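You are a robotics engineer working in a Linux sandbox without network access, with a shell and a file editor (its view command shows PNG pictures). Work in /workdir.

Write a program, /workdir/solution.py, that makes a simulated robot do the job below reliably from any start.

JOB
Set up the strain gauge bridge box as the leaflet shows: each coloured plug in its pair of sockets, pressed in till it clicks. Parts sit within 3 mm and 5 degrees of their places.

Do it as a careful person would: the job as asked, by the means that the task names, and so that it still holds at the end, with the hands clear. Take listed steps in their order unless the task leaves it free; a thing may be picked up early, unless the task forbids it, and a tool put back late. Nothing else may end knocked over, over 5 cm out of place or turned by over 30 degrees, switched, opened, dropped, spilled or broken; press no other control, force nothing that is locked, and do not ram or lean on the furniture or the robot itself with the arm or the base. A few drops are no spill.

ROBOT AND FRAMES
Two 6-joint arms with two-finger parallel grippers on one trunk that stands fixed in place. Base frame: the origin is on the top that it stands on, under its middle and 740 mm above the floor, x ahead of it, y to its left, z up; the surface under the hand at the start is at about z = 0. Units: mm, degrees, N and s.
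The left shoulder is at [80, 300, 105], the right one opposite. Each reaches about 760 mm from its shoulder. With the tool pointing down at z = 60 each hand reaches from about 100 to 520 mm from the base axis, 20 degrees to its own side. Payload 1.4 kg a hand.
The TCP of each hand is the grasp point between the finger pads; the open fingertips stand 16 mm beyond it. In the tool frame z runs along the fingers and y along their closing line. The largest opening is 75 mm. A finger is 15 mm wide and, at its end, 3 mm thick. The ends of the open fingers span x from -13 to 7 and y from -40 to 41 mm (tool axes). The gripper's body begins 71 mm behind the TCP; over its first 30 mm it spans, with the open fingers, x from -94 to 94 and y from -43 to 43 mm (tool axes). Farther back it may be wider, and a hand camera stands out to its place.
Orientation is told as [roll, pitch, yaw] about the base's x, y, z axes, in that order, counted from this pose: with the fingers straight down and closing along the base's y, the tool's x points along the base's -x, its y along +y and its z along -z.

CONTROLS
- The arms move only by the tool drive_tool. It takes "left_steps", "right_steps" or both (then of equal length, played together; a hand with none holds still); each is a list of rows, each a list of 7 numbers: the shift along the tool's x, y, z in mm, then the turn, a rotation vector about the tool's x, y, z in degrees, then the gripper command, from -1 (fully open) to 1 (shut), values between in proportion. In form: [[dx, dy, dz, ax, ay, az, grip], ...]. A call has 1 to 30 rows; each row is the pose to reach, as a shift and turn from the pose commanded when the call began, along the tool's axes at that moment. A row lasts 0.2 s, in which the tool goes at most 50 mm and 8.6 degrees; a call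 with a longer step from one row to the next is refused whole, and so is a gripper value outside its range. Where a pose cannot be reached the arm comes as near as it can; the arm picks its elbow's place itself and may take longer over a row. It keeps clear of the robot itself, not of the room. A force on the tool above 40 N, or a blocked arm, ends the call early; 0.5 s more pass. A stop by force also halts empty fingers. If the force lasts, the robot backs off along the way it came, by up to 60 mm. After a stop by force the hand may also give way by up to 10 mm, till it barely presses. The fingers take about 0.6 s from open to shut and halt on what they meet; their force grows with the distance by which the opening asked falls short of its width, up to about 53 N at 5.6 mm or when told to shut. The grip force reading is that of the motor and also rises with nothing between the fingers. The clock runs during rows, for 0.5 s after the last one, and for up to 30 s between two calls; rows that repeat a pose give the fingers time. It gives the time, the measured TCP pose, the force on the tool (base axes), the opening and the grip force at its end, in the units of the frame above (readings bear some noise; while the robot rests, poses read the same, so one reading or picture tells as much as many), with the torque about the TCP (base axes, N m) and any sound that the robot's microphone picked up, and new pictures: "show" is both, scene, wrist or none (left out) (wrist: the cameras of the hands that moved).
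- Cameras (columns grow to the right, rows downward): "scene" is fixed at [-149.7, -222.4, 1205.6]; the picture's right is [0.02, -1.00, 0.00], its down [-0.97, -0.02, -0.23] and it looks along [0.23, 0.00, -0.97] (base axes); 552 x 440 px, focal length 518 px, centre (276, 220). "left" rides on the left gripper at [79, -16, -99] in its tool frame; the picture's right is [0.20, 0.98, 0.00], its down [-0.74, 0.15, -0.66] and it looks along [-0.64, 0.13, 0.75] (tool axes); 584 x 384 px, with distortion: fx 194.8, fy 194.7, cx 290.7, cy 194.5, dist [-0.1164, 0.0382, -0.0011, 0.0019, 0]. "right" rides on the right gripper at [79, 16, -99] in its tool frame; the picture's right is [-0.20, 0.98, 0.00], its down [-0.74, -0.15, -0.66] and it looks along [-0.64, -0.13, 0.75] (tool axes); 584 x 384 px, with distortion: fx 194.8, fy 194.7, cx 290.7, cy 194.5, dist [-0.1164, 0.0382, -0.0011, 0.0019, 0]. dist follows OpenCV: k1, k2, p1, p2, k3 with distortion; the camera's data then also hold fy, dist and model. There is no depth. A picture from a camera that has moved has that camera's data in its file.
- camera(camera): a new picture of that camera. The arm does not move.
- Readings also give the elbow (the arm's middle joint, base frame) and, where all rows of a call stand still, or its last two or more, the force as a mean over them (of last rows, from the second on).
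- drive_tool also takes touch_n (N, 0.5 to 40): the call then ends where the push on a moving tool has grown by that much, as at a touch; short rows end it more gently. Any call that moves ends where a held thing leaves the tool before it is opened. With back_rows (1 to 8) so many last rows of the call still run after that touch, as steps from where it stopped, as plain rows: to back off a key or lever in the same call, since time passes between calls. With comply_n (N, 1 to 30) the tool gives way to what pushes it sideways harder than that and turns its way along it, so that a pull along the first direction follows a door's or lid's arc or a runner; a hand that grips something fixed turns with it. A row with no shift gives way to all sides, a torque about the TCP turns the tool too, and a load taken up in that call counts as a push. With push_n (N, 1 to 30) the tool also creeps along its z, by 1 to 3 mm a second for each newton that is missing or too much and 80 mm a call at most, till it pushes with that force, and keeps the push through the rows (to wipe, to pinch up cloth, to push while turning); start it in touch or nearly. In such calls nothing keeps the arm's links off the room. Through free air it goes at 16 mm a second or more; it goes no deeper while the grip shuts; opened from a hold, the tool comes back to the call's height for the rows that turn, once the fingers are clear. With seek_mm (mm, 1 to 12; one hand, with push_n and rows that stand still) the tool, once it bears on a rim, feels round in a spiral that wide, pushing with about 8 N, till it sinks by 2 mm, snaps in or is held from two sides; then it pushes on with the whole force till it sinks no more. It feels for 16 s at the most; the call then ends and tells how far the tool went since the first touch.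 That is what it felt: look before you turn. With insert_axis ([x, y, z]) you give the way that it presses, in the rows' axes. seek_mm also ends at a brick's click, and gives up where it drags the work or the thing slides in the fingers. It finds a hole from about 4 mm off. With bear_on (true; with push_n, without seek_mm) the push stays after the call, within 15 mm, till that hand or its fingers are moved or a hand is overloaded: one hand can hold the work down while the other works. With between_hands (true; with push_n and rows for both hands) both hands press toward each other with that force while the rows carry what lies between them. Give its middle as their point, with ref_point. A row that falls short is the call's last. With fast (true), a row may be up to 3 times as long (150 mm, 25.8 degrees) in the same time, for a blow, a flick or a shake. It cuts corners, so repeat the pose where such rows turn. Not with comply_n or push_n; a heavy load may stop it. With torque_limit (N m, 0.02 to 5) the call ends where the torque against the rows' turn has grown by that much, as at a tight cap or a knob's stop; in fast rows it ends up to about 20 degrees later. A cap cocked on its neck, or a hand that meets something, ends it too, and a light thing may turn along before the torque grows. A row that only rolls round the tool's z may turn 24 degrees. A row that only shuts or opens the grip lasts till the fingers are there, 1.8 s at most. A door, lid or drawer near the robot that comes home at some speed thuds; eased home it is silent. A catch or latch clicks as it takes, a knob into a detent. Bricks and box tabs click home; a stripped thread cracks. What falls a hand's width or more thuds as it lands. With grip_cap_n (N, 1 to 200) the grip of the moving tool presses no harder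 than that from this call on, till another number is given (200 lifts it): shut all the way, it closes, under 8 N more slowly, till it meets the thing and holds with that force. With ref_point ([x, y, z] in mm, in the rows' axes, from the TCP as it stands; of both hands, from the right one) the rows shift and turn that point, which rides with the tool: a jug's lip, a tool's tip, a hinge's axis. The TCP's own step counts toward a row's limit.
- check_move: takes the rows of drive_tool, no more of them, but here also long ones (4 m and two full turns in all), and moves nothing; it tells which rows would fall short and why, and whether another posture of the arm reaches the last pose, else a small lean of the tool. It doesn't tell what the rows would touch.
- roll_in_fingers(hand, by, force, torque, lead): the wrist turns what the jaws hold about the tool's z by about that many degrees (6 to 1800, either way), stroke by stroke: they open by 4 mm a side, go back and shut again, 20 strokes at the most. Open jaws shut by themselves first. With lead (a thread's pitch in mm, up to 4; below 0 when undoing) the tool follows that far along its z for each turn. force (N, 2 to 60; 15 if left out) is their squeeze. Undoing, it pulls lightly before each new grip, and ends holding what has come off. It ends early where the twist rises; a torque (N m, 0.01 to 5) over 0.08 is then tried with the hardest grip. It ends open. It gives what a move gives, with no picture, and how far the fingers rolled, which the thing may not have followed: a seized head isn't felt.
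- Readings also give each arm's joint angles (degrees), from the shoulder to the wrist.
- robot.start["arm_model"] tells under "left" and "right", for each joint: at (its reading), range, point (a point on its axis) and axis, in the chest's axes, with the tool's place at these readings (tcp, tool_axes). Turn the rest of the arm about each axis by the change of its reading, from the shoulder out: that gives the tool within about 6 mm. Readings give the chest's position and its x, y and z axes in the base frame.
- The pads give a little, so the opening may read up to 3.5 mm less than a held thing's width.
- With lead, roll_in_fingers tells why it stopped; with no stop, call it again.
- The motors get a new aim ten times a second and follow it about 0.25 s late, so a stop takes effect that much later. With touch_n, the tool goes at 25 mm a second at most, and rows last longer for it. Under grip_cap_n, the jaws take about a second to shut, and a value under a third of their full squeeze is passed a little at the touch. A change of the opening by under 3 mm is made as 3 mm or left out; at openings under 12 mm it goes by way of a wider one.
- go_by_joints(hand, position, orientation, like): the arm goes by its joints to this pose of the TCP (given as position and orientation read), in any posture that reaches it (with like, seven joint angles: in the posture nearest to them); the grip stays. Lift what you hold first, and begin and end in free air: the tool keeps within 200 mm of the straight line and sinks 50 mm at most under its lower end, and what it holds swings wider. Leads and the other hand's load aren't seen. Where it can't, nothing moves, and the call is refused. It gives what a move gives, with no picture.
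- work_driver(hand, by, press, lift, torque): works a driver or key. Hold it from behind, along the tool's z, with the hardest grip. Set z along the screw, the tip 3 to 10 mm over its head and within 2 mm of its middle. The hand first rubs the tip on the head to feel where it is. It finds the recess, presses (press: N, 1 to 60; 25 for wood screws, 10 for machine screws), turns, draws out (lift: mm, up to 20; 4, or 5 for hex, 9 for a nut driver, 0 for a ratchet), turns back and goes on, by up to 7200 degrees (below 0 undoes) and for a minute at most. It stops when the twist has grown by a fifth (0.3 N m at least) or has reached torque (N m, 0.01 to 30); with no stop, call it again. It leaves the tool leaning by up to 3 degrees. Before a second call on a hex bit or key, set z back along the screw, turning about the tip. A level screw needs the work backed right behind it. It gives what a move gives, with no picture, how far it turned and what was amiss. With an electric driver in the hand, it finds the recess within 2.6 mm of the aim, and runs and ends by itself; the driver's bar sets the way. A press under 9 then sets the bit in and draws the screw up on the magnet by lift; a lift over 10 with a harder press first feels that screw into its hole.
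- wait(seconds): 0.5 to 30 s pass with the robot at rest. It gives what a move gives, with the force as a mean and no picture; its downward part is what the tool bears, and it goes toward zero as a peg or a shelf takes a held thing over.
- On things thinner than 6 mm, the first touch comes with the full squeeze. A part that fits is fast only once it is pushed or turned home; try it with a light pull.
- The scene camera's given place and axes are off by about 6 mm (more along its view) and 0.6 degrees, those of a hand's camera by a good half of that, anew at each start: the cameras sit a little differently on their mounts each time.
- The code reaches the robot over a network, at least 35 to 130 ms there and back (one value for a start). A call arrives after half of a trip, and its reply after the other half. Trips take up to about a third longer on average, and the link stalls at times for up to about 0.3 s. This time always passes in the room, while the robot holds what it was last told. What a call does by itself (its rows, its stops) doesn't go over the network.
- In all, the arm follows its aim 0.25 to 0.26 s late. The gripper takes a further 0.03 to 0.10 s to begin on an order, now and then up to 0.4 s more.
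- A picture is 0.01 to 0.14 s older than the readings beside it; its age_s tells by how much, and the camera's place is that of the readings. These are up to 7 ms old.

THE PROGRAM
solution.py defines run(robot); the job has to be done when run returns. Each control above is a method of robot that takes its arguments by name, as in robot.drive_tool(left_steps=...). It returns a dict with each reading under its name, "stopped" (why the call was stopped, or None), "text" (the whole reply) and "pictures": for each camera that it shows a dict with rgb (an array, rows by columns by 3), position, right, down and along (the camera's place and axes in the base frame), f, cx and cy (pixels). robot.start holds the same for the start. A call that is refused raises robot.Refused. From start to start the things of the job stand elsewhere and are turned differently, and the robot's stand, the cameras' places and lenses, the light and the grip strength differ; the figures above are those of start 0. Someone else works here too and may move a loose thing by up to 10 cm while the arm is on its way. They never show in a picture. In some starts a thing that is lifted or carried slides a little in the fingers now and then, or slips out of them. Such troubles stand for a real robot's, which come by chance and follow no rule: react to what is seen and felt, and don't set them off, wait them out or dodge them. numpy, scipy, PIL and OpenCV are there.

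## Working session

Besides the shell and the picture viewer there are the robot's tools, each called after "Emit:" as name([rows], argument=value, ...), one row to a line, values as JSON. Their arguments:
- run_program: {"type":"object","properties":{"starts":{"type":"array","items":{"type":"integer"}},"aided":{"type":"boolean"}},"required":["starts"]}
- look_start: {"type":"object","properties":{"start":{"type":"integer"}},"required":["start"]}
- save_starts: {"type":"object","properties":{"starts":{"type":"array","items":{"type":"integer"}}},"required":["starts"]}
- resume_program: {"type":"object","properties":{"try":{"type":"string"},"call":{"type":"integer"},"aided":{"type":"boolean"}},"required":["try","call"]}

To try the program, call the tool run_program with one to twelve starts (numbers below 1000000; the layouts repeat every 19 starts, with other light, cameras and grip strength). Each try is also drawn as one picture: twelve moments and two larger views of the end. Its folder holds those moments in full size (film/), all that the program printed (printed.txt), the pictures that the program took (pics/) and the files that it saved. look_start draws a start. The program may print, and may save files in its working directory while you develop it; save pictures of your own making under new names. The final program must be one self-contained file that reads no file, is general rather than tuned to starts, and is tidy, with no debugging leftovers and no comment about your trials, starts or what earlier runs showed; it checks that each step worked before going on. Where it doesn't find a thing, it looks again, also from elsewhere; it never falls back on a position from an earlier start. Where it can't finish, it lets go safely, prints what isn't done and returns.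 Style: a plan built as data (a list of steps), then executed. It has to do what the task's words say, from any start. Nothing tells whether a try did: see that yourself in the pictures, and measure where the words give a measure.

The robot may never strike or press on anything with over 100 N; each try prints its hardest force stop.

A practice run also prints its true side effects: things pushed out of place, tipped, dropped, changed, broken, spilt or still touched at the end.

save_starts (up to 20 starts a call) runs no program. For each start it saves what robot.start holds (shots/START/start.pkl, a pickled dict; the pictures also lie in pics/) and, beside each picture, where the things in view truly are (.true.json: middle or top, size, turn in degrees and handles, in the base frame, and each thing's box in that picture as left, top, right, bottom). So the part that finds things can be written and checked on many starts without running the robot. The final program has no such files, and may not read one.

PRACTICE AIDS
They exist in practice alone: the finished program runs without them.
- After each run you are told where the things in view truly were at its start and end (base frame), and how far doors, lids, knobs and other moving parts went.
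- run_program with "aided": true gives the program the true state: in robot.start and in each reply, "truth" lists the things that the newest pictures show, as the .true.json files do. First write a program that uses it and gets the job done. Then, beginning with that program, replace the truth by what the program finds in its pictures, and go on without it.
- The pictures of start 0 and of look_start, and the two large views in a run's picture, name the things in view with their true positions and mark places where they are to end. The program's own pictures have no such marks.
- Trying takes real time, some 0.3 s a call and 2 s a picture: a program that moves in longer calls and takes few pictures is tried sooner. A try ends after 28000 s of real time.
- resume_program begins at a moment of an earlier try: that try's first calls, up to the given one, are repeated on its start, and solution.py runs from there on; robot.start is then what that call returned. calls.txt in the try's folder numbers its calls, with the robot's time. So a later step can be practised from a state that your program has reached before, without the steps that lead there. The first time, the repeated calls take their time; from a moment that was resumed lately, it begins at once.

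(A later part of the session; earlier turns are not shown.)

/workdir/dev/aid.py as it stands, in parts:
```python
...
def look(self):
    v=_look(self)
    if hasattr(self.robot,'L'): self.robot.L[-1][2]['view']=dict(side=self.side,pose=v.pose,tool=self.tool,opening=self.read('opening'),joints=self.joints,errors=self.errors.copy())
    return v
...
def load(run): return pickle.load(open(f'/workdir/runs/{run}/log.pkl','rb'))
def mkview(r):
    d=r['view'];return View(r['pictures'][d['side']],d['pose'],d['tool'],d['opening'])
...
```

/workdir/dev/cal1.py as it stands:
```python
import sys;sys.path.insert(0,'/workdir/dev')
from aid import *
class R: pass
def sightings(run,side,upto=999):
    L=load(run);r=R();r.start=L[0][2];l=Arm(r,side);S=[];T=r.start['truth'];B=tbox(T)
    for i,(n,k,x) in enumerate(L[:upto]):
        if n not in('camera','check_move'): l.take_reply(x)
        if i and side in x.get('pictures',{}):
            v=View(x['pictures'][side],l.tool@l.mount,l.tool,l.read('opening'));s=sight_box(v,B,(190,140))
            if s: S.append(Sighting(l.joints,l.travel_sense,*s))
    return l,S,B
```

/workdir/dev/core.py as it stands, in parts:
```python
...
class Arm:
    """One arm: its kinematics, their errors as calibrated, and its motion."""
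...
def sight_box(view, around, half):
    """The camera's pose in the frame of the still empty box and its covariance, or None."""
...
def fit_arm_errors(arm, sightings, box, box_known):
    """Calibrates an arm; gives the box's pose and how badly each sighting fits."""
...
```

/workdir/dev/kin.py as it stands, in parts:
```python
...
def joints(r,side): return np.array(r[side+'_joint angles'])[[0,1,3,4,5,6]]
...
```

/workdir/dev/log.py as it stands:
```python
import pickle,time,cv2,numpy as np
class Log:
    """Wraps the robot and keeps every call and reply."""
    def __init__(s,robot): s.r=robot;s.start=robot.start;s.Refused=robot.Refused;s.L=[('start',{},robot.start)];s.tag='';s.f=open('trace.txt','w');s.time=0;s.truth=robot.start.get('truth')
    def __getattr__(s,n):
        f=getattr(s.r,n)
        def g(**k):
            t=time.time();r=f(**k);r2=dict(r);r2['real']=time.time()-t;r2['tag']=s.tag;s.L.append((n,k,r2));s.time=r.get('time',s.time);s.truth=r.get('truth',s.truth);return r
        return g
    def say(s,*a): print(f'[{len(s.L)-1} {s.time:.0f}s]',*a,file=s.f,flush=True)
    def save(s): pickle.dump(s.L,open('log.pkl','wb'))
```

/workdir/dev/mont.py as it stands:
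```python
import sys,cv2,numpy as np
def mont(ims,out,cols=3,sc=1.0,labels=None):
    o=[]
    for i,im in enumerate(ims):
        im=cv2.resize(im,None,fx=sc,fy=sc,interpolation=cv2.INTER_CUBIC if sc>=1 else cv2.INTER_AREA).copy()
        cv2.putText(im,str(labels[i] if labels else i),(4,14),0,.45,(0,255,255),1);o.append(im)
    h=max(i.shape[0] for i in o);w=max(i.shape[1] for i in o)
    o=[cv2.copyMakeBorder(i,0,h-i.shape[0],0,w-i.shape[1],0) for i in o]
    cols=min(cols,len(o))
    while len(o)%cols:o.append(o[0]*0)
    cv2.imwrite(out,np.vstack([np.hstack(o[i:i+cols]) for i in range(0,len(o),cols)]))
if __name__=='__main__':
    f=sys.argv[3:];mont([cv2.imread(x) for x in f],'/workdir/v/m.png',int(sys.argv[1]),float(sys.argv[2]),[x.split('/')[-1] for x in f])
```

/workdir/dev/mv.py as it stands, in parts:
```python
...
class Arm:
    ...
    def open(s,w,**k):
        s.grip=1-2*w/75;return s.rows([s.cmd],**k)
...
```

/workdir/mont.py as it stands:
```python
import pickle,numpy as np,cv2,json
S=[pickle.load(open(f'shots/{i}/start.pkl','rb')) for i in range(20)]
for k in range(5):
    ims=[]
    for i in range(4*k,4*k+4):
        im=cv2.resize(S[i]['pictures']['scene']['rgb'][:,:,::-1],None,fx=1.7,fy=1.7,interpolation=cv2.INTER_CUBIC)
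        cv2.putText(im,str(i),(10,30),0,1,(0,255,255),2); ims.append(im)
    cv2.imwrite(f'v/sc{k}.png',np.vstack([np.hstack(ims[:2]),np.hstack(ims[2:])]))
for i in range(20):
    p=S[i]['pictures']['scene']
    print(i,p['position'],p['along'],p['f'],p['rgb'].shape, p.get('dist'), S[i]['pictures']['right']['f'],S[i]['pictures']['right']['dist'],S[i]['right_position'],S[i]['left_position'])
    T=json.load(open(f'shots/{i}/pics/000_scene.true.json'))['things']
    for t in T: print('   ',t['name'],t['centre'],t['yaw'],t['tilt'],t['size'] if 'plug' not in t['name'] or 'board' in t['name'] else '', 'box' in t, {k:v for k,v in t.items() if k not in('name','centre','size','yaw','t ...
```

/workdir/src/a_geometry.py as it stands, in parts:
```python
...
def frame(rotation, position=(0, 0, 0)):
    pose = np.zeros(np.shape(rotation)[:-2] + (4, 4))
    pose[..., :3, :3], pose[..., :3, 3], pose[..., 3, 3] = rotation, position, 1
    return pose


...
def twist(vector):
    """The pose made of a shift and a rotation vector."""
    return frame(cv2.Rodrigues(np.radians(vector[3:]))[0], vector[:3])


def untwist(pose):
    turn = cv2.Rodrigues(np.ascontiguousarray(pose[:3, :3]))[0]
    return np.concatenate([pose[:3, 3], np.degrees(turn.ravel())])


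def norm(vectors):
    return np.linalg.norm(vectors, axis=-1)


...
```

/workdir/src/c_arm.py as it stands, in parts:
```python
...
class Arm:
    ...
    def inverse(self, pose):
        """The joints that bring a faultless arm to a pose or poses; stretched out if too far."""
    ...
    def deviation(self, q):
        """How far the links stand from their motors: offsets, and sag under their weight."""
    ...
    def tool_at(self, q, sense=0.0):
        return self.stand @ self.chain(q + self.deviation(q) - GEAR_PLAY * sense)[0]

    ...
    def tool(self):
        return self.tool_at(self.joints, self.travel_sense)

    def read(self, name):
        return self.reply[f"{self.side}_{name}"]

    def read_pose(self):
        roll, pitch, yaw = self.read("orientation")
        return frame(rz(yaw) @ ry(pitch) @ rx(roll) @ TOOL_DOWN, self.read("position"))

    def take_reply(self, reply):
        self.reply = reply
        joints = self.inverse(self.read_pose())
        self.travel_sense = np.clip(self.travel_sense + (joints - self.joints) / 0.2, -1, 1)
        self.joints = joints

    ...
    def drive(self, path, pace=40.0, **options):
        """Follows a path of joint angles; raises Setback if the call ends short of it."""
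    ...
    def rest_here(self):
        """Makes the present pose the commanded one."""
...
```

```bash
cd /workdir && cat > t.py <<'E'
import sys;sys.path.insert(0,'/workdir/dev')
from cal1 import *
l,S,B=pickle.load(open('dev/cal2.pkl','rb'));S0=S
print('pair diff',np.array([norm((a.camera-b.camera)[:3,3]) for a,b in zip(S[::2],S[1::2])]).round(1))
S=[s for i,s in enumerate(S[::2]) if i!=6]
b,m=fit_arm_errors(l,S,B,False);print(l.errors,m.round(1))
for s in S0[::2]+pickle.load(open('dev/cal1.pkl','rb'))[14,'left'][1][:7]: A=b@s.camera;C=l.tool_at(s.joints,s.sense)@l.mount;Z=rz(s.joints[0]);print((Z@(C-A)[:3,3]).round(1),Z@untwist(C@inv(A))[3:],s.joints.round(),s.sense.round().astype(int),np.sqrt(np.trace(s.covariance[:3,:3])).round(1))
E
python3 t.py
```

```text
pair diff [  0.1   0.4   0.1   0.    0.2   0.3   5.2   0.8   0.2   0.2   0.7   0.5   0.4 183.4 115.7 171.9 117.  172.9 202.6 176.1 259.2 301.5 103.8]
[ 0.    0.71 -0.64  4.78  1.67 -2.61  0.99 -2.49  5.32  0.21 -0.13 -0.1   0.15 -0.01 -5.19  0.21 -1.14 -0.01] [2.2 1.8 1.3 2.2 1.6 8.8 1.4 2.4 2.  1.4 1.3 1.6 2.  1.7 0.9 2.9 2.4 6.  1.5 2.  1.4 3.6]
[-0.1 -0.7  0.1] [-0.1  -0.03 -0.  ] [66. 16. 85. 13. 77. 76.] [ 1 -1  1 -1 -1  1] 0.8
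[-0.6  0.  -0.3] [-0.12 -0.04 -0.12] [58. 13. 69. 54. 80. 92.] [-1 -1 -1  1  1  1] 1.7
[-0.1 -0.5 -0.1] [ 0.07 -0.05  0.06] [ 66.  42.  44.  60. 108. 102.] [ 1  1 -1  1  1  1] 0.5
[-0.9  0.1 -0. ] [-0.02 -0.01 -0.01] [ 65.  39.  42.  80. 121.  25.] [-1 -1 -1  1  1 -1] 0.4
[ 0.1 -0.6  0.2] [-0.03  0.12  0.03] [49. 35. 48. 75. 72. 11.] [-1 -1  1 -1 -1 -1] 0.8
[ 3.3  1.7 -0.1] [0.11 0.01 0.19] [45. 45. 50. 69. 26. 10.] [-1  1  1 -1 -1 -1] 0.8
[6.9 5.6 0.4] [ 0.24 -0.65 -0.01] [42. 52. 31. 41. 28. 75.] [-1  1 -1 -1  1  1] 1.2
[ 0.4 -0.1  0.1] [-0.09  0.06 -0.1 ] [37. 22. 69. 81. 37. 98.] [-1 -1  1  1  1  1] 2.0
[ 0.5 -0.4  0.2] [-0.17  0.19 -0.  ] [42. 22. 91. 26. 33. 45.] [ 1 -1  1 -1 -1 -1] 0.9
[1.7 0.  2.4] [ 0.05  0.46 -0.12] [ 41.  -7. 125.  16.  42.  81.] [-1 -1  1 -1  1  1] 2.1
[0.4 0.5 0.3] [-0.09  0.21 -0.02] [ 25.   3. 129. -25.  37.  84.] [-1  1  1 -1 -1  1] 1.0
[-0.3  0.1 -0.3] [ 0.02 -0.12  0.03] [ 53.  13. 115. -20.  76.  96.] [ 1  1 -1  1  1  1] 0.5
[-0.3 -0.3  0.6] [0.1  0.05 0.08] [ 54. -23. 129.  14.  90.  82.] [ 1 -1  1  1  1 -1] 0.9
[-0.1  0.6  0.9] [-0.16  0.19 -0.15] [ 52. -15. 110.  23.  59.   1.] [-1  1 -1  1 -1 -1] 1.2
[-0.6 -0.6  0.5] [ 0.18 -0.   -0.02] [ 37. -25. 129.  11.  39. -94.] [-1 -1  1 -1 -1 -1] 1.3
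[-0.  -0.2 -0.1] [ 0.08  0.   -0.01] [  34.    7.   92.   36.   28. -108.] [-1  1 -1  1 -1 -1] 0.9
[ 0.2 -0.4 -0.9] [-0.15  0.12 -0.08] [ 63.  40.  53.  47.  73. -77.] [ 1  1 -1  0 -1  1] 0.3
[-1.3 -0.4 -0.1] [ 0.14 -0.1   0.08] [  74.   40.   40.   77.   94. -106.] [ 1  1 -1  1  1 -1] 0.9
[1.7 0.7 2.1] [ 0.25 -0.27 -0.1 ] [ 47.  31.  32.  78.  55. -99.] [-1 -1 -1  1 -1  1] 1.6
[-0.5 -0.3  0.4] [-0.01  0.04  0.02] [ 53.  13.  72.  80.  45. -67.] [ 1 -1  1  0 -1  1] 0.7
[ 0.  -0.7  0.1] [ 0.11  0.03 -0.04] [ 63.  11. 117. -17.  74. -90.] [-1  1  1 -1 -1  1] 0.3
[ 0.1  0.2 -0.1] [0.01 0.   0.11] [ 74.  12. 100.   1. 130.  96.] [ 1  1 -1  1  1  1] 0.5
[-1.2  0.6  0.3] [0.11 0.04 0.12] [ 74.   9.  74.  63. 139. -11.] [ 1 -1 -1  1  1  0] 1.0
[-0.8 -0.1 -0.7] [ 0.02 -0.05 -0.05] [67. 34. 49. 66. 91.  1.] [ 1  1 -1 -1  1  1] 0.6
[ 4.2  3.2 -0.8] [ 0.11 -0.25  0.05] [50. 48. 38. 69. 63. 34.] [-1  1 -1  1 -1  1] 0.4
[ 3.2  1.5 -0.1] [ 0.18 -0.24  0.1 ] [45. 48. 44. 73. 58. 83.] [-1 -1  1  1 -1  1] 0.7
[-0.3 -0.7 -0.3] [ 0.08 -0.03 -0.01] [56. 29. 76. 45. 85. 87.] [ 1 -1  1 -1  1  1] 0.4
[-0.2  0.7 -0.4] [-0.09 -0.01  0.15] [ 72.  51.  31.  69. 113.  27.] [ 1  1 -1  1  1 -1] 0.2
[ 2.3  2.8 -0.4] [-0.01 -0.13 -0.03] [ 58.  48.  36.  67.  67. -27.] [-1 -1  1 -1 -1 -1] 0.3
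[-0.6 -0.8 -0.4] [ 0.09 -0.07  0.09] [ 73.  32.  71.  42.  94. -53.] [ 1 -1  1 -1  1 -1] 0.3
```

```bash
cd /workdir && cat > t.py <<'E'
import sys;sys.path.insert(0,'/workdir/dev')
from cal1 import *
L=load('013_start14');r=R();r.start=L[0][2];l=Arm(r,'left')
for i,(n,k,x) in enumerate(L[:40]):
    if n=='drive_tool' and i>17:
        l.take_reply(x);print(i,x['time'],len(k['left_steps']),l.joints.round(1),np.delete(l.read('joint angles'),2),l.read('position'),l.read('contact_force'),x['chest position'])
print(L[32][2]['text'])
E
python3 t.py; ls runs/013_start14/pics | grep png | head -20 | tr '\n' ' '; cd runs/013_start14/pics; python3 /workdir/dev/mont.py 3 .9 $(ls *left.png | sed -n '11p;13p;15p')
```

```text
18 22.0 6 [57.9 12.6 69.2 53.6 79.6 92.2] [57.9 12.7 69.2 53.6 79.6 92.2] [249.7, -140.6, 294.2] [-1.2, 0.7, -3.2] [0.0, 0.0, 105.1]
20 22.8 1 [57.9 12.6 69.2 53.6 79.6 92.1] [57.9 12.7 69.2 53.6 79.6 92.2] [249.8, -140.5, 294.3] [-0.2, 0.2, -1.0] [0.0, 0.0, 105.1]
22 24.6 6 [ 66.2  42.1  43.5  60.2 108.1 101.5] [ 66.2  42.1  43.6  60.2 108.  101.5] [304.2, -228.2, 181.2] [3.5, -8.3, 4.3] [0.0, 0.0, 105.1]
24 25.4 1 [ 66.2  42.   43.8  60.  108.  101.5] [ 66.2  42.1  43.6  60.2 108.  101.5] [304.4, -228.1, 180.7] [0.4, -0.4, 1.6] [0.0, 0.0, 105.1]
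26 28.4 12 [ 65.3  39.3  41.7  79.9 120.5  25.4] [ 65.3  39.3  41.7  79.9 120.6  25.5] [312.6, -86.4, 179.2] [0.1, -4.6, 1.5] [0.0, 0.0, 105.1]
28 29.2 1 [ 65.3  39.3  41.7  79.9 120.5  25.4] [ 65.3  39.3  41.7  79.9 120.6  25.5] [312.6, -86.5, 179.1] [1.1, -4.1, 2.1] [0.0, 0.0, 105.1]
30 31.2 7 [48.9 34.8 47.8 75.  71.5 10.6] [48.9 34.8 47.8 75.  71.5 10.6] [312.3, -81.0, 184.7] [2.6, -3.0, 2.6] [0.0, 0.0, 105.1]
32 32.0 1 [48.9 34.8 47.8 75.  71.5 10.6] [48.9 34.8 47.8 75.  71.5 10.6] [312.4, -81.0, 184.6] [2.4, -4.2, 1.7] [0.0, 0.0, 105.1]
34 34.0 7 [45.  45.3 50.1 69.2 26.  10.2] [45.  45.3 50.1 69.2 26.1 10.2] [272.2, -128.0, 180.8] [-11.0, 5.8, -3.9] [0.0, 0.0, 105.1]
36 34.8 1 [44.9 45.4 49.9 69.4 26.  10.1] [45.  45.3 50.  69.2 26.1 10.2] [272.5, -128.0, 180.8] [-2.8, 1.9, -0.8] [0.0, 0.0, 105.1]
38 36.6 6 [41.9 52.3 30.8 41.1 28.4 74.8] [41.9 52.2 31.  41.  28.4 74.8] [361.2, -194.1, 280.7] [2.3, -0.8, 1.8] [0.0, 0.0, 105.1]
time: 32.0
left_position: [312.4, -81.0, 184.6]
left_orientation: [-22.2, -18.7, -38.3]
left_contact_force: [2.4, -4.2, 1.7]
left_mean force: [2.51, -3.19, 1.86]
left_torque: [0.03, 0.06, 0.03]
left_opening: 74.9
left_finger_force: 0.2
left_joint angles: [48.9, 34.8, 0.0, 47.8, 75.0, 71.5, 10.6]
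left_elbow: [172.1, 171.9, 321.9]
right_position: [219.9, -433.6, 307.1]
right_orientation: [-0.1, -44.9, -40.1]
right_contact_force: [1.7, 0.7, 1.6]
right_mean force: [1.01, 0.64, 0.99]
right_torque: [-0.01, 0.03, 0.01]
right_opening: 74.9
right_finger_force: 0.1
right_joint angles: [-39.7, -30.0, 0.0, 90.0, 75.2, 90.4, 0.3]
right_elbow: [-26.0, -227.8, 334.0]
left joints allow a turn about the tool's z of: [130.0, -110.0]
chest position: [0.0, 0.0, 105.1]
chest axes: [[1.0, 0.0, 0.0], [0.0, 1.0, 0.0], [0.0, 0.0, 1.0]]
000_left.png 000_right.png 000_scene.png 006_left.png 009_left.png 011_left.png 013_left.png 015_left.png 018_left.png 020_left.png 022_left.png 024_left.png 027_left.png 029_left.png 031_left.png 033_left.png 036_left.png 038_left.png 040_left.png 042_left.png 
```

View /workdir/v/m.png

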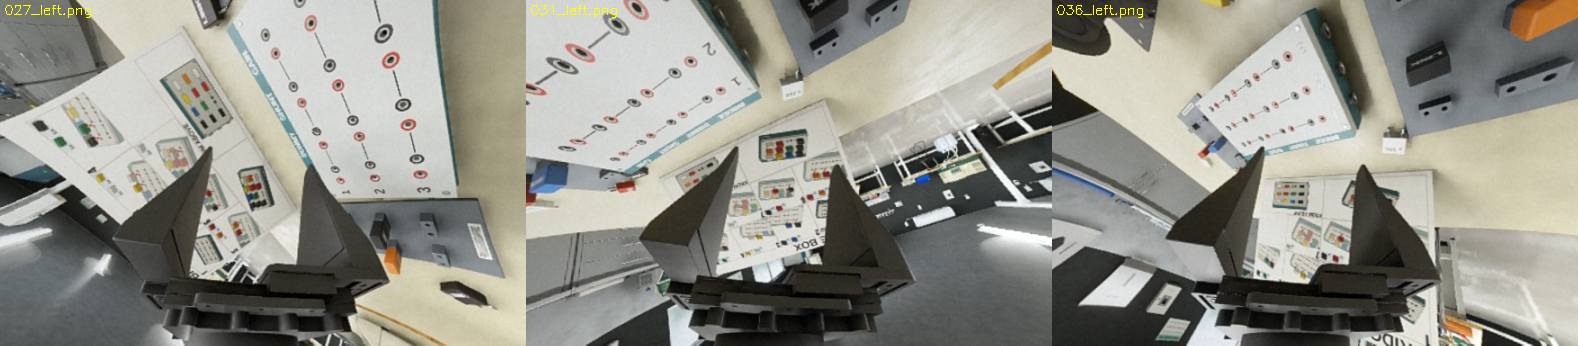

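```bash
cd /workdir && cat > t.py <<'E'
import sys;sys.path.insert(0,'/workdir/dev')
from cal1 import *
L=load('013_start14');l,S,B=pickle.load(open('dev/cal2.pkl','rb'))
S=[s for i,s in enumerate(S) if i//2 not in(5,6,18) and i<45];b,m=fit_arm_errors(l,S,B,False);print(l.errors,np.median(m))
for i,(n,k,x) in enumerate(L[:46]):
    if n=='drive_tool':l.take_reply(x)
    if n=='camera' and i>29:
        t=[t for t in x['truth'] if t['name']=='bridge box'][0];v=mkview(x);s=sight_box(v,B,(190,140));C=l.tool@l.mount
        print(i,t['centre'],t['yaw'],x['pictures']['left']['position'],x['pictures']['left']['age_s'],(C-b@s[0])[:3,3],untwist(C@inv(b@s[0]))[3:],l.inverse(inv(l.stand)@b@s[0]@inv(l.mount))-l.joints-l.deviation(l.joints))
E
python3 t.py
```

```text
[ 0.    0.63 -0.62  4.83  1.63 -2.6   0.99 -1.86  4.9   0.21 -0.11 -0.08  0.16 -0.01 -5.95  0.23 -1.17 -0.02] 1.627856865412719
31 [294.0, -208.0, 24.0] -94.0 [241.3   3.  252. ] 0.044 [ 0.12 -0.79  0.6 ] [0.08 0.09 0.05] [ 0.1  -0.38  0.74 -0.43  0.04 -0.04]
33 [294.0, -208.0, 24.0] -94.0 [241.4   3.  252. ] 0.032 [ 0.33 -0.73  0.36] [0.05 0.1  0.03] [ 0.13 -0.38  0.67 -0.36  0.08 -0.01]
35 [294.0, -208.0, 24.0] -94.0 [260.1  -9.2 229.3] 0.037 [ 4.51 -1.27  0.01] [ 0.09 -0.08  0.2 ] [ 0.46 -1.49  2.62 -1.42 -0.05  0.36]
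37 [294.0, -208.0, 24.0] -94.0 [260.2  -9.1 229.5] 0.045 [ 4.81 -0.99 -0.06] [ 0.   -0.08  0.16] [ 0.51 -1.54  2.72 -1.53  0.02  0.52]
39 [294.0, -208.0, 24.0] -94.0 [318.1 -90.7 343.9] 0.031 [ 9.58 -0.27  0.37] [-0.25 -0.65 -0.03] [ 0.84 -4.86  9.46 -5.07  0.34  1.26]
41 [294.0, -208.0, 24.0] -94.0 [319.2 -91.9 339.6] 0.029 [10.16 -0.97  0.55] [-0.11 -0.48 -0.  ] [ 0.83 -4.96  9.6  -5.28  0.32  1.19]
43 [294.0, -208.0, 24.0] -94.0 [305.7 -41.6 392.8] 0.013 [ 0.84 -0.19  0.16] [-0.05  0.11 -0.09] [ 0.19 -0.3   0.42 -0.35  0.06  0.16]
45 [294.0, -208.0, 24.0] -94.0 [305.8 -41.7 392.7] 0.044 [ 1.08 -0.83  0.56] [ 0.06  0.15 -0.1 ] [ 0.14 -0.49  0.82 -0.63 -0.    0.11]
```

```bash
cd /workdir && cat > solution.py <<'E'
import sys;sys.path.insert(0,'/workdir/dev')
from aid import *
def run(robot):
    r=Log(robot)
    try: body(r)
    except Setback as e: r.say(e)
    finally: r.save()
def body(r):
    a=Arm(r,'right');l=Arm(r,'left');a.rest_here();l.rest_here()
    for x in(a,l): x.drive([x.command+[0,-15,5,0,0,0],np.array([-25,-30,100,80,90,0.])])
    for q in([49,35,48,75,72,11],[45,45,50,69,26,10],[42,52,31,41,28,75],[42,52,31,41,58,75],[52,52,31,41,58,75],[62,52,31,41,88,75],[62,52,31,41,58,75],[42,42,51,31,28,75],[42,32,71,21,28,75],[42,52,31,41,28,75],[42,52,31,41,28,15],[42,52,31,61,28,15]):
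        q=np.array(q,float);l.drive([q,q,q]);l.look();a.look();r.camera(camera='scene')
E
```

```text
(no output)
```

Emit:
run_program(starts=[14], aided=true)

```text
start 14: the program ran to its end; ended at 31 s after 52 calls; force stops 0; side effects: none; picture: runs/014_start14/film.png
truly, at the start (base frame, mm): bridge box middle [294.0, -208.0, 24.0], turned -94.0 degrees; black link plug middle [326.0, 8.0, 31.0], turned -90.0 degrees; blue dummy plug middle [299.0, -411.0, 31.0], turned -92.0 degrees; yellow shunt plug middle [145.0, -169.0, 8.0], turned -41.0 degrees; white gain plug middle [424.0, -52.0, 8.0], turned 70.0 degrees; black link plug middle [384.0, -388.0, 14.0], turned 68.0 degrees; green dummy plug middle [144.0, -19.0, 8.0], turned 44.0 degrees; red shunt plug middle [409.0, -479.0, 13.0], turned 121.0 degrees; orange gain plug middle [326.0, 80.0, 31.0], turned -90.0 degrees; black link plug middle [258.0, 196.0, 8.0], turned 45.0 degrees; red shunt plug middle [296.0, -483.0, 31.0], turned -92.0 degrees; white gain plug middle [338.0, -619.0, 8.0], turned -121.0 degrees; leaflet middle [578.0, -231.0, 133.0], turned -96.0 degrees; resistor board middle [295.0, -447.0, 11.0], turned -92.0 degrees; plug board middle [324.0, 44.0, 11.0], turned -90.0 degrees
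truly, at the end (base frame, mm): bridge box middle [294.0, -208.0, 24.0], turned -94.0 degrees; black link plug middle [326.0, 8.0, 31.0], turned -90.0 degrees; blue dummy plug middle [299.0, -411.0, 31.0], turned -92.0 degrees; yellow shunt plug middle [145.0, -169.0, 8.0], turned -41.0 degrees; white gain plug middle [424.0, -52.0, 8.0], turned 70.0 degrees; black link plug middle [384.0, -388.0, 14.0], turned 68.0 degrees; green dummy plug middle [144.0, -19.0, 8.0], turned 44.0 degrees; red shunt plug middle [409.0, -479.0, 13.0], turned 121.0 degrees; orange gain plug middle [326.0, 80.0, 31.0], turned -90.0 degrees; black link plug middle [258.0, 196.0, 8.0], turned 45.0 degrees; red shunt plug middle [296.0, -483.0, 31.0], turned -92.0 degrees; white gain plug middle [338.0, -619.0, 8.0], turned -121.0 degrees; resistor board middle [295.0, -447.0, 11.0], turned -92.0 degrees; leaflet middle [578.0, -231.0, 133.0], turned -96.0 degrees; plug board middle [324.0, 44.0, 11.0], turned -90.0 degrees
```

```bash
cd /workdir && cat > t.py <<'E'
import sys;sys.path.insert(0,'/workdir/dev')
from cal1 import *
L=load('014_start14');l,S,B=pickle.load(open('dev/cal2.pkl','rb'))
S=[s for i,s in enumerate(S) if i//2 not in(5,6,18) and i<45];b,m=fit_arm_errors(l,S,B,False);ref={}
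for i,(n,k,x) in enumerate(L):
    if n=='drive_tool':l.take_reply(x)
    if n=='camera':
        c=k['camera']
        if c=='left':
            v=mkview(x);s=sight_box(v,B,(190,140));C=l.tool@l.mount
            print('\n',l.joints.round(),s and (C-b@s[0])[:3,3],(inv(b)@B@l.tool-l.read_pose())[:3,3].round(),end=' ')
        else:
            g=np.float32(x['pictures'][c]['rgb'])[:150 if c=='right' else 999,:,1];ref.setdefault(c,g);print(c,np.round(cv2.phaseCorrelate(ref[c].copy(),g.copy())[0],1),end=' ')
E
python3 t.py
```

```text
 [49. 35. 48. 75. 72. 11.] [ 0.72 -0.09 -0.33] [ -7.  31. -15.] right [0. 0.] scene [0. 0.] 
 [45. 45. 49. 69. 26. 10.] [ 5.07 -1.17 -0.05] [ -8.  22. -17.] right [-0. -0.] scene [ 0. -0.] 
 [42. 52. 30. 42. 28. 75.] [ 9.88 -0.68  0.42] [ -5.  13. -24.] right [-0. -0.] scene [0. 0.] 
 [42. 52. 32. 41. 57. 75.] None [ -8.  18. -28.] right [-0.  0.] scene [0. 0.] 
 [52. 51. 33. 40. 58. 75.] [ 7.98 -0.31  0.35] [ -4.  21. -31.] right [ 0. -0.] scene [-0. -0.] 
 [62. 51. 32. 41. 88. 75.] None [ -4.  26. -34.] right [-0. -0.] scene [-0.  0.] 
 [62. 52. 31. 41. 58. 75.] [ 5.56 -1.83 -0.6 ] [ -4.  21. -33.] right [-0.1  0. ] scene [-0. -0.] 
 [42. 43. 50. 31. 28. 75.] [ 2.82 -0.04  0.21] [ -5.  13. -24.] right [-0.  0.] scene [0. 0.] 
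 [42. 33. 70. 21. 28. 75.] [ 1.13  0.84 -0.22] [ -4.  14. -24.] right [-0.  0.] scene [-0. -0.] 
 [42. 52. 31. 41. 28. 75.] [ 7.61 -2.75  0.15] [ -5.  13. -24.] right [-0. -0.] scene [0. 0.] 
 [42. 52. 32. 40. 28. 15.] None [ -4.  17. -24.] right [ 0. -0.] scene [-0.  0.] 
 [42. 52. 32. 60. 28. 15.] [10.86 -1.7   0.24] [ -6.  20. -21.] right [-0.  0.] scene [ 0. -0.] 
```

```bash
cd /workdir && cat > t.py <<'E'
import sys;sys.path.insert(0,'/workdir/dev')
from cal1 import *
l,S0,B=pickle.load(open('dev/cal2.pkl','rb'))
S=[s for i,s in enumerate(S0) if i//2 not in(5,6,18) and i<45];b,m=fit_arm_errors(l,S,B@frame(rz(.3)),True);print(l.errors)
A=S0[:45:2]+sightings('014_start14','left')[1]+pickle.load(open('dev/cal1.pkl','rb'))[14,'left'][1][:7]
o=[]
for s in A:
    T=l.tool_at(s.joints,s.sense);T0=inv(l.stand)@T;M=b@s.camera@inv(l.mount)
    d=(T-T0)[:3,3];f=((M-T0)[:3,3]@d)/(d@d)
    qm=l.inverse(M);lin=(l.inverse(M@twist(untwist(inv(T0)@T)*.001))-qm)*1000
    o.append((abs(lin).max(),f,lin.round(1),(qm-l.inverse(T0)).round(1),(qm-s.joints).round(1)))
for x in sorted(o,key=lambda x:x[0])[12:]:print('%.1f %.2f %.1f'%(x[0],x[1],x[0]*x[1]),*x[2:])
E
python3 t.py
```

```text
[ 0.    0.63 -0.62  4.83  1.63 -2.6   0.99 -1.87  4.91  0.21 -0.11 -0.08 19.11 -2.62 -5.93  0.23 -1.17 -0.31]
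3.4 1.01 3.4 [-0.9  2.6 -3.4  0.5  0.5 -1.6] [-0.9  2.7 -3.5  0.5  0.5 -1.6] [-1.1  3.7 -3.6  5.5  2.1 -4.2]
3.5 0.97 3.4 [-0.2  3.  -3.5  0.5 -0.2 -1.4] [-0.1  2.9 -3.2  0.2 -0.  -1.4] [ 0.1  3.8 -3.3  5.3  1.7 -4. ]
3.6 1.00 3.6 [-0.3  3.  -3.6  1.4  0.3 -2. ] [-0.3  3.  -3.4  1.4  0.2 -2. ] [-0.2  3.9 -3.5  6.4  2.  -4.5]
3.6 1.01 3.7 [-0.9  2.7 -3.6  0.5  0.5 -1.5] [-1.   2.6 -3.4  0.4  0.4 -1.6] [-1.1  3.6 -3.4  5.4  2.  -4.3]
3.8 1.02 3.9 [-0.9  2.7 -3.8 -0.1  0.8 -1.7] [-0.9  2.6 -3.4 -0.4  0.8 -1.8] [-0.8  3.7 -3.5  4.5  2.3 -4.3]
4.1 1.02 4.1 [-1.3  0.5  1.  -4.1  0.2 -3.1] [-1.3  0.5  1.1 -4.2  0.1 -3.1] [-1.4  1.5  1.   0.8  1.5 -5.7]
4.6 1.02 4.7 [-0.9  3.1 -4.6  0.6  0.4 -1.7] [-1.   2.9 -4.   0.3  0.3 -1.8] [-1.1  3.9 -4.   5.2  1.9 -4.5]
4.7 0.95 4.4 [-0.6  3.2 -4.7  2.6  0.3 -2.2] [-0.6  2.8 -4.1  2.3  0.4 -2.4] [-0.7  3.8 -4.2  7.3  2.2 -4.9]
4.7 0.96 4.5 [-0.3  3.3 -4.7  1.4  0.9 -1.1] [-0.3  2.9 -4.   0.9  1.  -0.9] [-0.2  3.9 -4.1  5.8  2.8 -3.5]
5.1 1.00 5.1 [-0.9  3.3 -5.1  1.8  0.3 -1.7] [-0.9  2.9 -4.3  1.4  0.4 -1.7] [-1.   4.  -4.4  6.4  2.1 -4.4]
6.7 0.93 6.2 [-0.4  3.9 -6.7  4.1  0.1 -2.4] [-0.3  3.7 -6.4  4.2  0.2 -2.5] [-0.3  4.8 -6.4  9.3  2.  -5.1]
7.0 0.99 6.9 [-0.5  4.3 -7.   2.4  0.7 -1.2] [-0.6  3.5 -5.4  1.5  0.7 -1.3] [-0.5  4.5 -5.5  6.5  2.5 -3.8]
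7.3 0.96 7.0 [-0.5  4.4 -7.3  2.6  0.7 -1.1] [-0.5  3.8 -6.2  2.   0.9 -1.1] [-0.6  4.8 -6.3  7.   2.7 -3.8]
7.8 0.94 7.4 [-1.   4.7 -7.8  2.2  0.6 -1.8] [-0.9  3.6 -5.5  1.   0.6 -1.9] [-1.   4.7 -5.6  6.   2.1 -4.5]
11.0 0.64 7.0 [ -0.6   6.1 -11.    6.1   0.8  -2.1] [-0.2  3.6 -6.4  3.5  0.8 -1.7] [-0.1  4.7 -6.5  8.4  2.7 -4.2]
11.1 0.66 7.3 [ -0.6   6.1 -11.1   6.1   0.8  -2.1] [-0.3  3.9 -6.9  4.   0.7 -1.9] [-0.1  5.  -7.   8.9  2.6 -4.4]
11.5 0.78 8.9 [ -0.4   6.2 -11.5   6.6   0.1  -2.3] [-0.2  4.5 -8.2  5.1  0.3 -2. ] [-0.   5.6 -8.2 10.1  2.1 -4.6]
12.2 0.69 8.4 [ -0.5   6.6 -12.2   5.5   0.8  -1.1] [-0.3  4.1 -7.3  3.2  0.7 -1. ] [-0.2  5.2 -7.4  8.1  2.5 -3.6]
13.1 0.87 11.4 [ -0.4   7.4 -13.1   5.8   0.5  -1.3] [-0.3  4.2 -6.6  2.6  0.4 -1. ] [-0.2  5.2 -6.7  7.6  2.1 -3.7]
14.0 0.73 10.2 [ -0.8   7.6 -14.    6.5   0.6  -1.5] [-0.4  4.4 -7.7  3.4  0.8 -1.2] [-0.3  5.5 -7.8  8.4  2.5 -3.7]
14.7 0.58 8.6 [ -0.6   7.9 -14.7   6.8   0.7  -1.3] [-0.2  4.  -7.2  3.2  0.7 -0.9] [-0.1  5.1 -7.3  8.1  2.5 -3.6]
20.8 0.40 8.4 [ -0.5  10.8 -20.8  10.2   0.   -1.6] [ 0.1  4.3 -7.7  3.7  0.3 -0.9] [-0.   5.4 -7.7  8.8  1.9 -3.5]
21.0 0.56 11.7 [ -0.7  11.  -21.   10.5  -0.1  -1.8] [-0.3  4.1 -7.2  3.6  0.1 -1.1] [-0.3  5.2 -7.3  8.7  1.9 -3.8]
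25.9 0.20 5.1 [ -0.4  13.2 -25.9  13.7   0.5  -2.1] [ 0.3  3.1 -5.6  3.   0.4 -0.9] [ 0.3  4.2 -5.7  8.   2.3 -3.4]
30.1 0.33 10.0 [ -0.3  15.2 -30.1  16.1   0.1  -2.3] [-0.   3.6 -6.8  3.8  0.3 -0.9] [ 0.1  4.7 -6.8  8.8  2.1 -3.5]
33.0 0.21 6.9 [ -0.3  16.7 -33.   17.7   0.1  -2.3] [ 0.4  3.7 -6.9  3.7  0.3 -0.8] [ 0.5  4.8 -7.   8.8  2.  -3.4]
39.1 0.26 10.0 [ -0.3  19.6 -39.1  20.7   0.1  -2.2] [ 0.3  4.6 -8.8  5.   0.5 -1. ] [ 0.5  5.7 -8.9 10.   2.2 -3.6]
```

```bash
cd /workdir
df -h . | tail -1; cat > t.py <<'E'
import sys;sys.path.insert(0,'/workdir/dev')
from cal1 import *
D=pickle.load(open('dev/cal1.pkl','rb'))
l,S0,B=pickle.load(open('dev/cal2.pkl','rb'));D[14,'left']=l,S0[:45],B
for s in(9,4,15): D[s,'right']=sightings(f'004_start{s}','right')
pickle.dump(D,open('dev/cal3.pkl','wb'));A=[]
for k,(l,S,B) in D.items():
    if k[0]==6: continue
    S=[s for s in S if s.joints[2]>55];b,m=fit_arm_errors(l,S,B,True);A.append(l)
    print(k,len(S),m.max().round(1),l.errors[1:6].round(1),l.errors[12:].round(1),l.mount[:3,3].round(1))
def f(p,show=0):
    o=[]
    for l in A:
        T=frame(ry(p[3])@TOOL_DOWN,(p[0],p[1]*l.sign,p[2]));o.append((l.tool_at(l.inverse(T))-T)[:3,3])
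    return np.ravel(o)
s=least_squares(f,[350,250,120,0]);print(s.x,s.fun.reshape(-1,3).round(1).tolist());print(f([396,297,120,0]).reshape(-1,3).round(1).tolist())
E
python3 t.py
```

```text
/dev/vda        252G  2.4G   79G   3% /
(14, 'left') 29 2.6 [ 0.6 -0.5  4.7  1.6 -2.6] [21.9 -1.5 -5.4  0.2 -1.2 -0.6] [ 79.4 -15.9 -94.3]
(13, 'left') 29 3.5 [-0.  -0.8 -4.1  0.  -1.2] [-18.3  -0.4  -0.2   0.1  -0.5   0.1] [  79.1  -16.4 -103.2]
(16, 'left') 28 2.4 [ 0.1 -0.7  1.7 -0.3  0.6] [ 8.8  1.7 -3.   0.  -0.6 -0.2] [  77.9  -20.5 -104.7]
(14, 'right') 27 2.2 [-0.1 -0.9 -0.3  0.4 -0.4] [-1.5  1.6 -4.6  0.  -0.5 -0.1] [ 73.2  14.2 -95.5]
(13, 'right') 26 2.8 [ 0.3 -0.4 -0.9  0.9  2.1] [-1.  -1.  -2.3 -0.1 -1.1  0.4] [  84.2   15.6 -100. ]
(16, 'right') 26 3.2 [-0.5 -0.7  3.5  0.1  0.5] [11.9  0.1 -5.3 -0.3 -0.2 -0.3] [  80.2   17.2 -104.5]
(9, 'right') 118 4.2 [-0.  -0.1 -0.5 -0.4  3.1] [ 0.7 -3.4 -2.1 -0.2 -0.8 -0.1] [  81.7   16.1 -106.4]
(4, 'right') 120 81.7 [ 0.3 -1.2  3.8 -1.8  0.6] [11.4  0.8 -5.8  0.1 -0.6 -1.3] [ 78.4  18.1 -96.7]
(15, 'right') 120 123.9 [-0.7  0.7 -2.6  3.4  0.2] [-4.7  3.3 -1.2 -0.  -0.3  0.9] [  80.7   17.9 -111. ]
[389.08 309.02  35.5   -2.38] [[0.5, 1.2, -0.1], [-0.3, 1.6, 0.6], [1.9, -0.9, -0.1], [1.4, -0.4, -1.3], [1.2, 0.4, -0.2], [-1.4, -0.9, 0.0], [-0.1, -0.1, -0.6], [-2.0, -0.8, -0.9], [-0.3, -1.4, -2.8]]
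[[0.3, 1.4, 0.6], [-1.1, 0.9, -0.2], [1.3, -0.8, 0.1], [0.3, -0.3, -1.4], [0.6, 0.7, -0.5], [-2.2, -0.9, 0.5], [-0.3, 0.2, -0.8], [-2.7, -1.5, -0.4], [0.6, -1.1, -3.4]]
```

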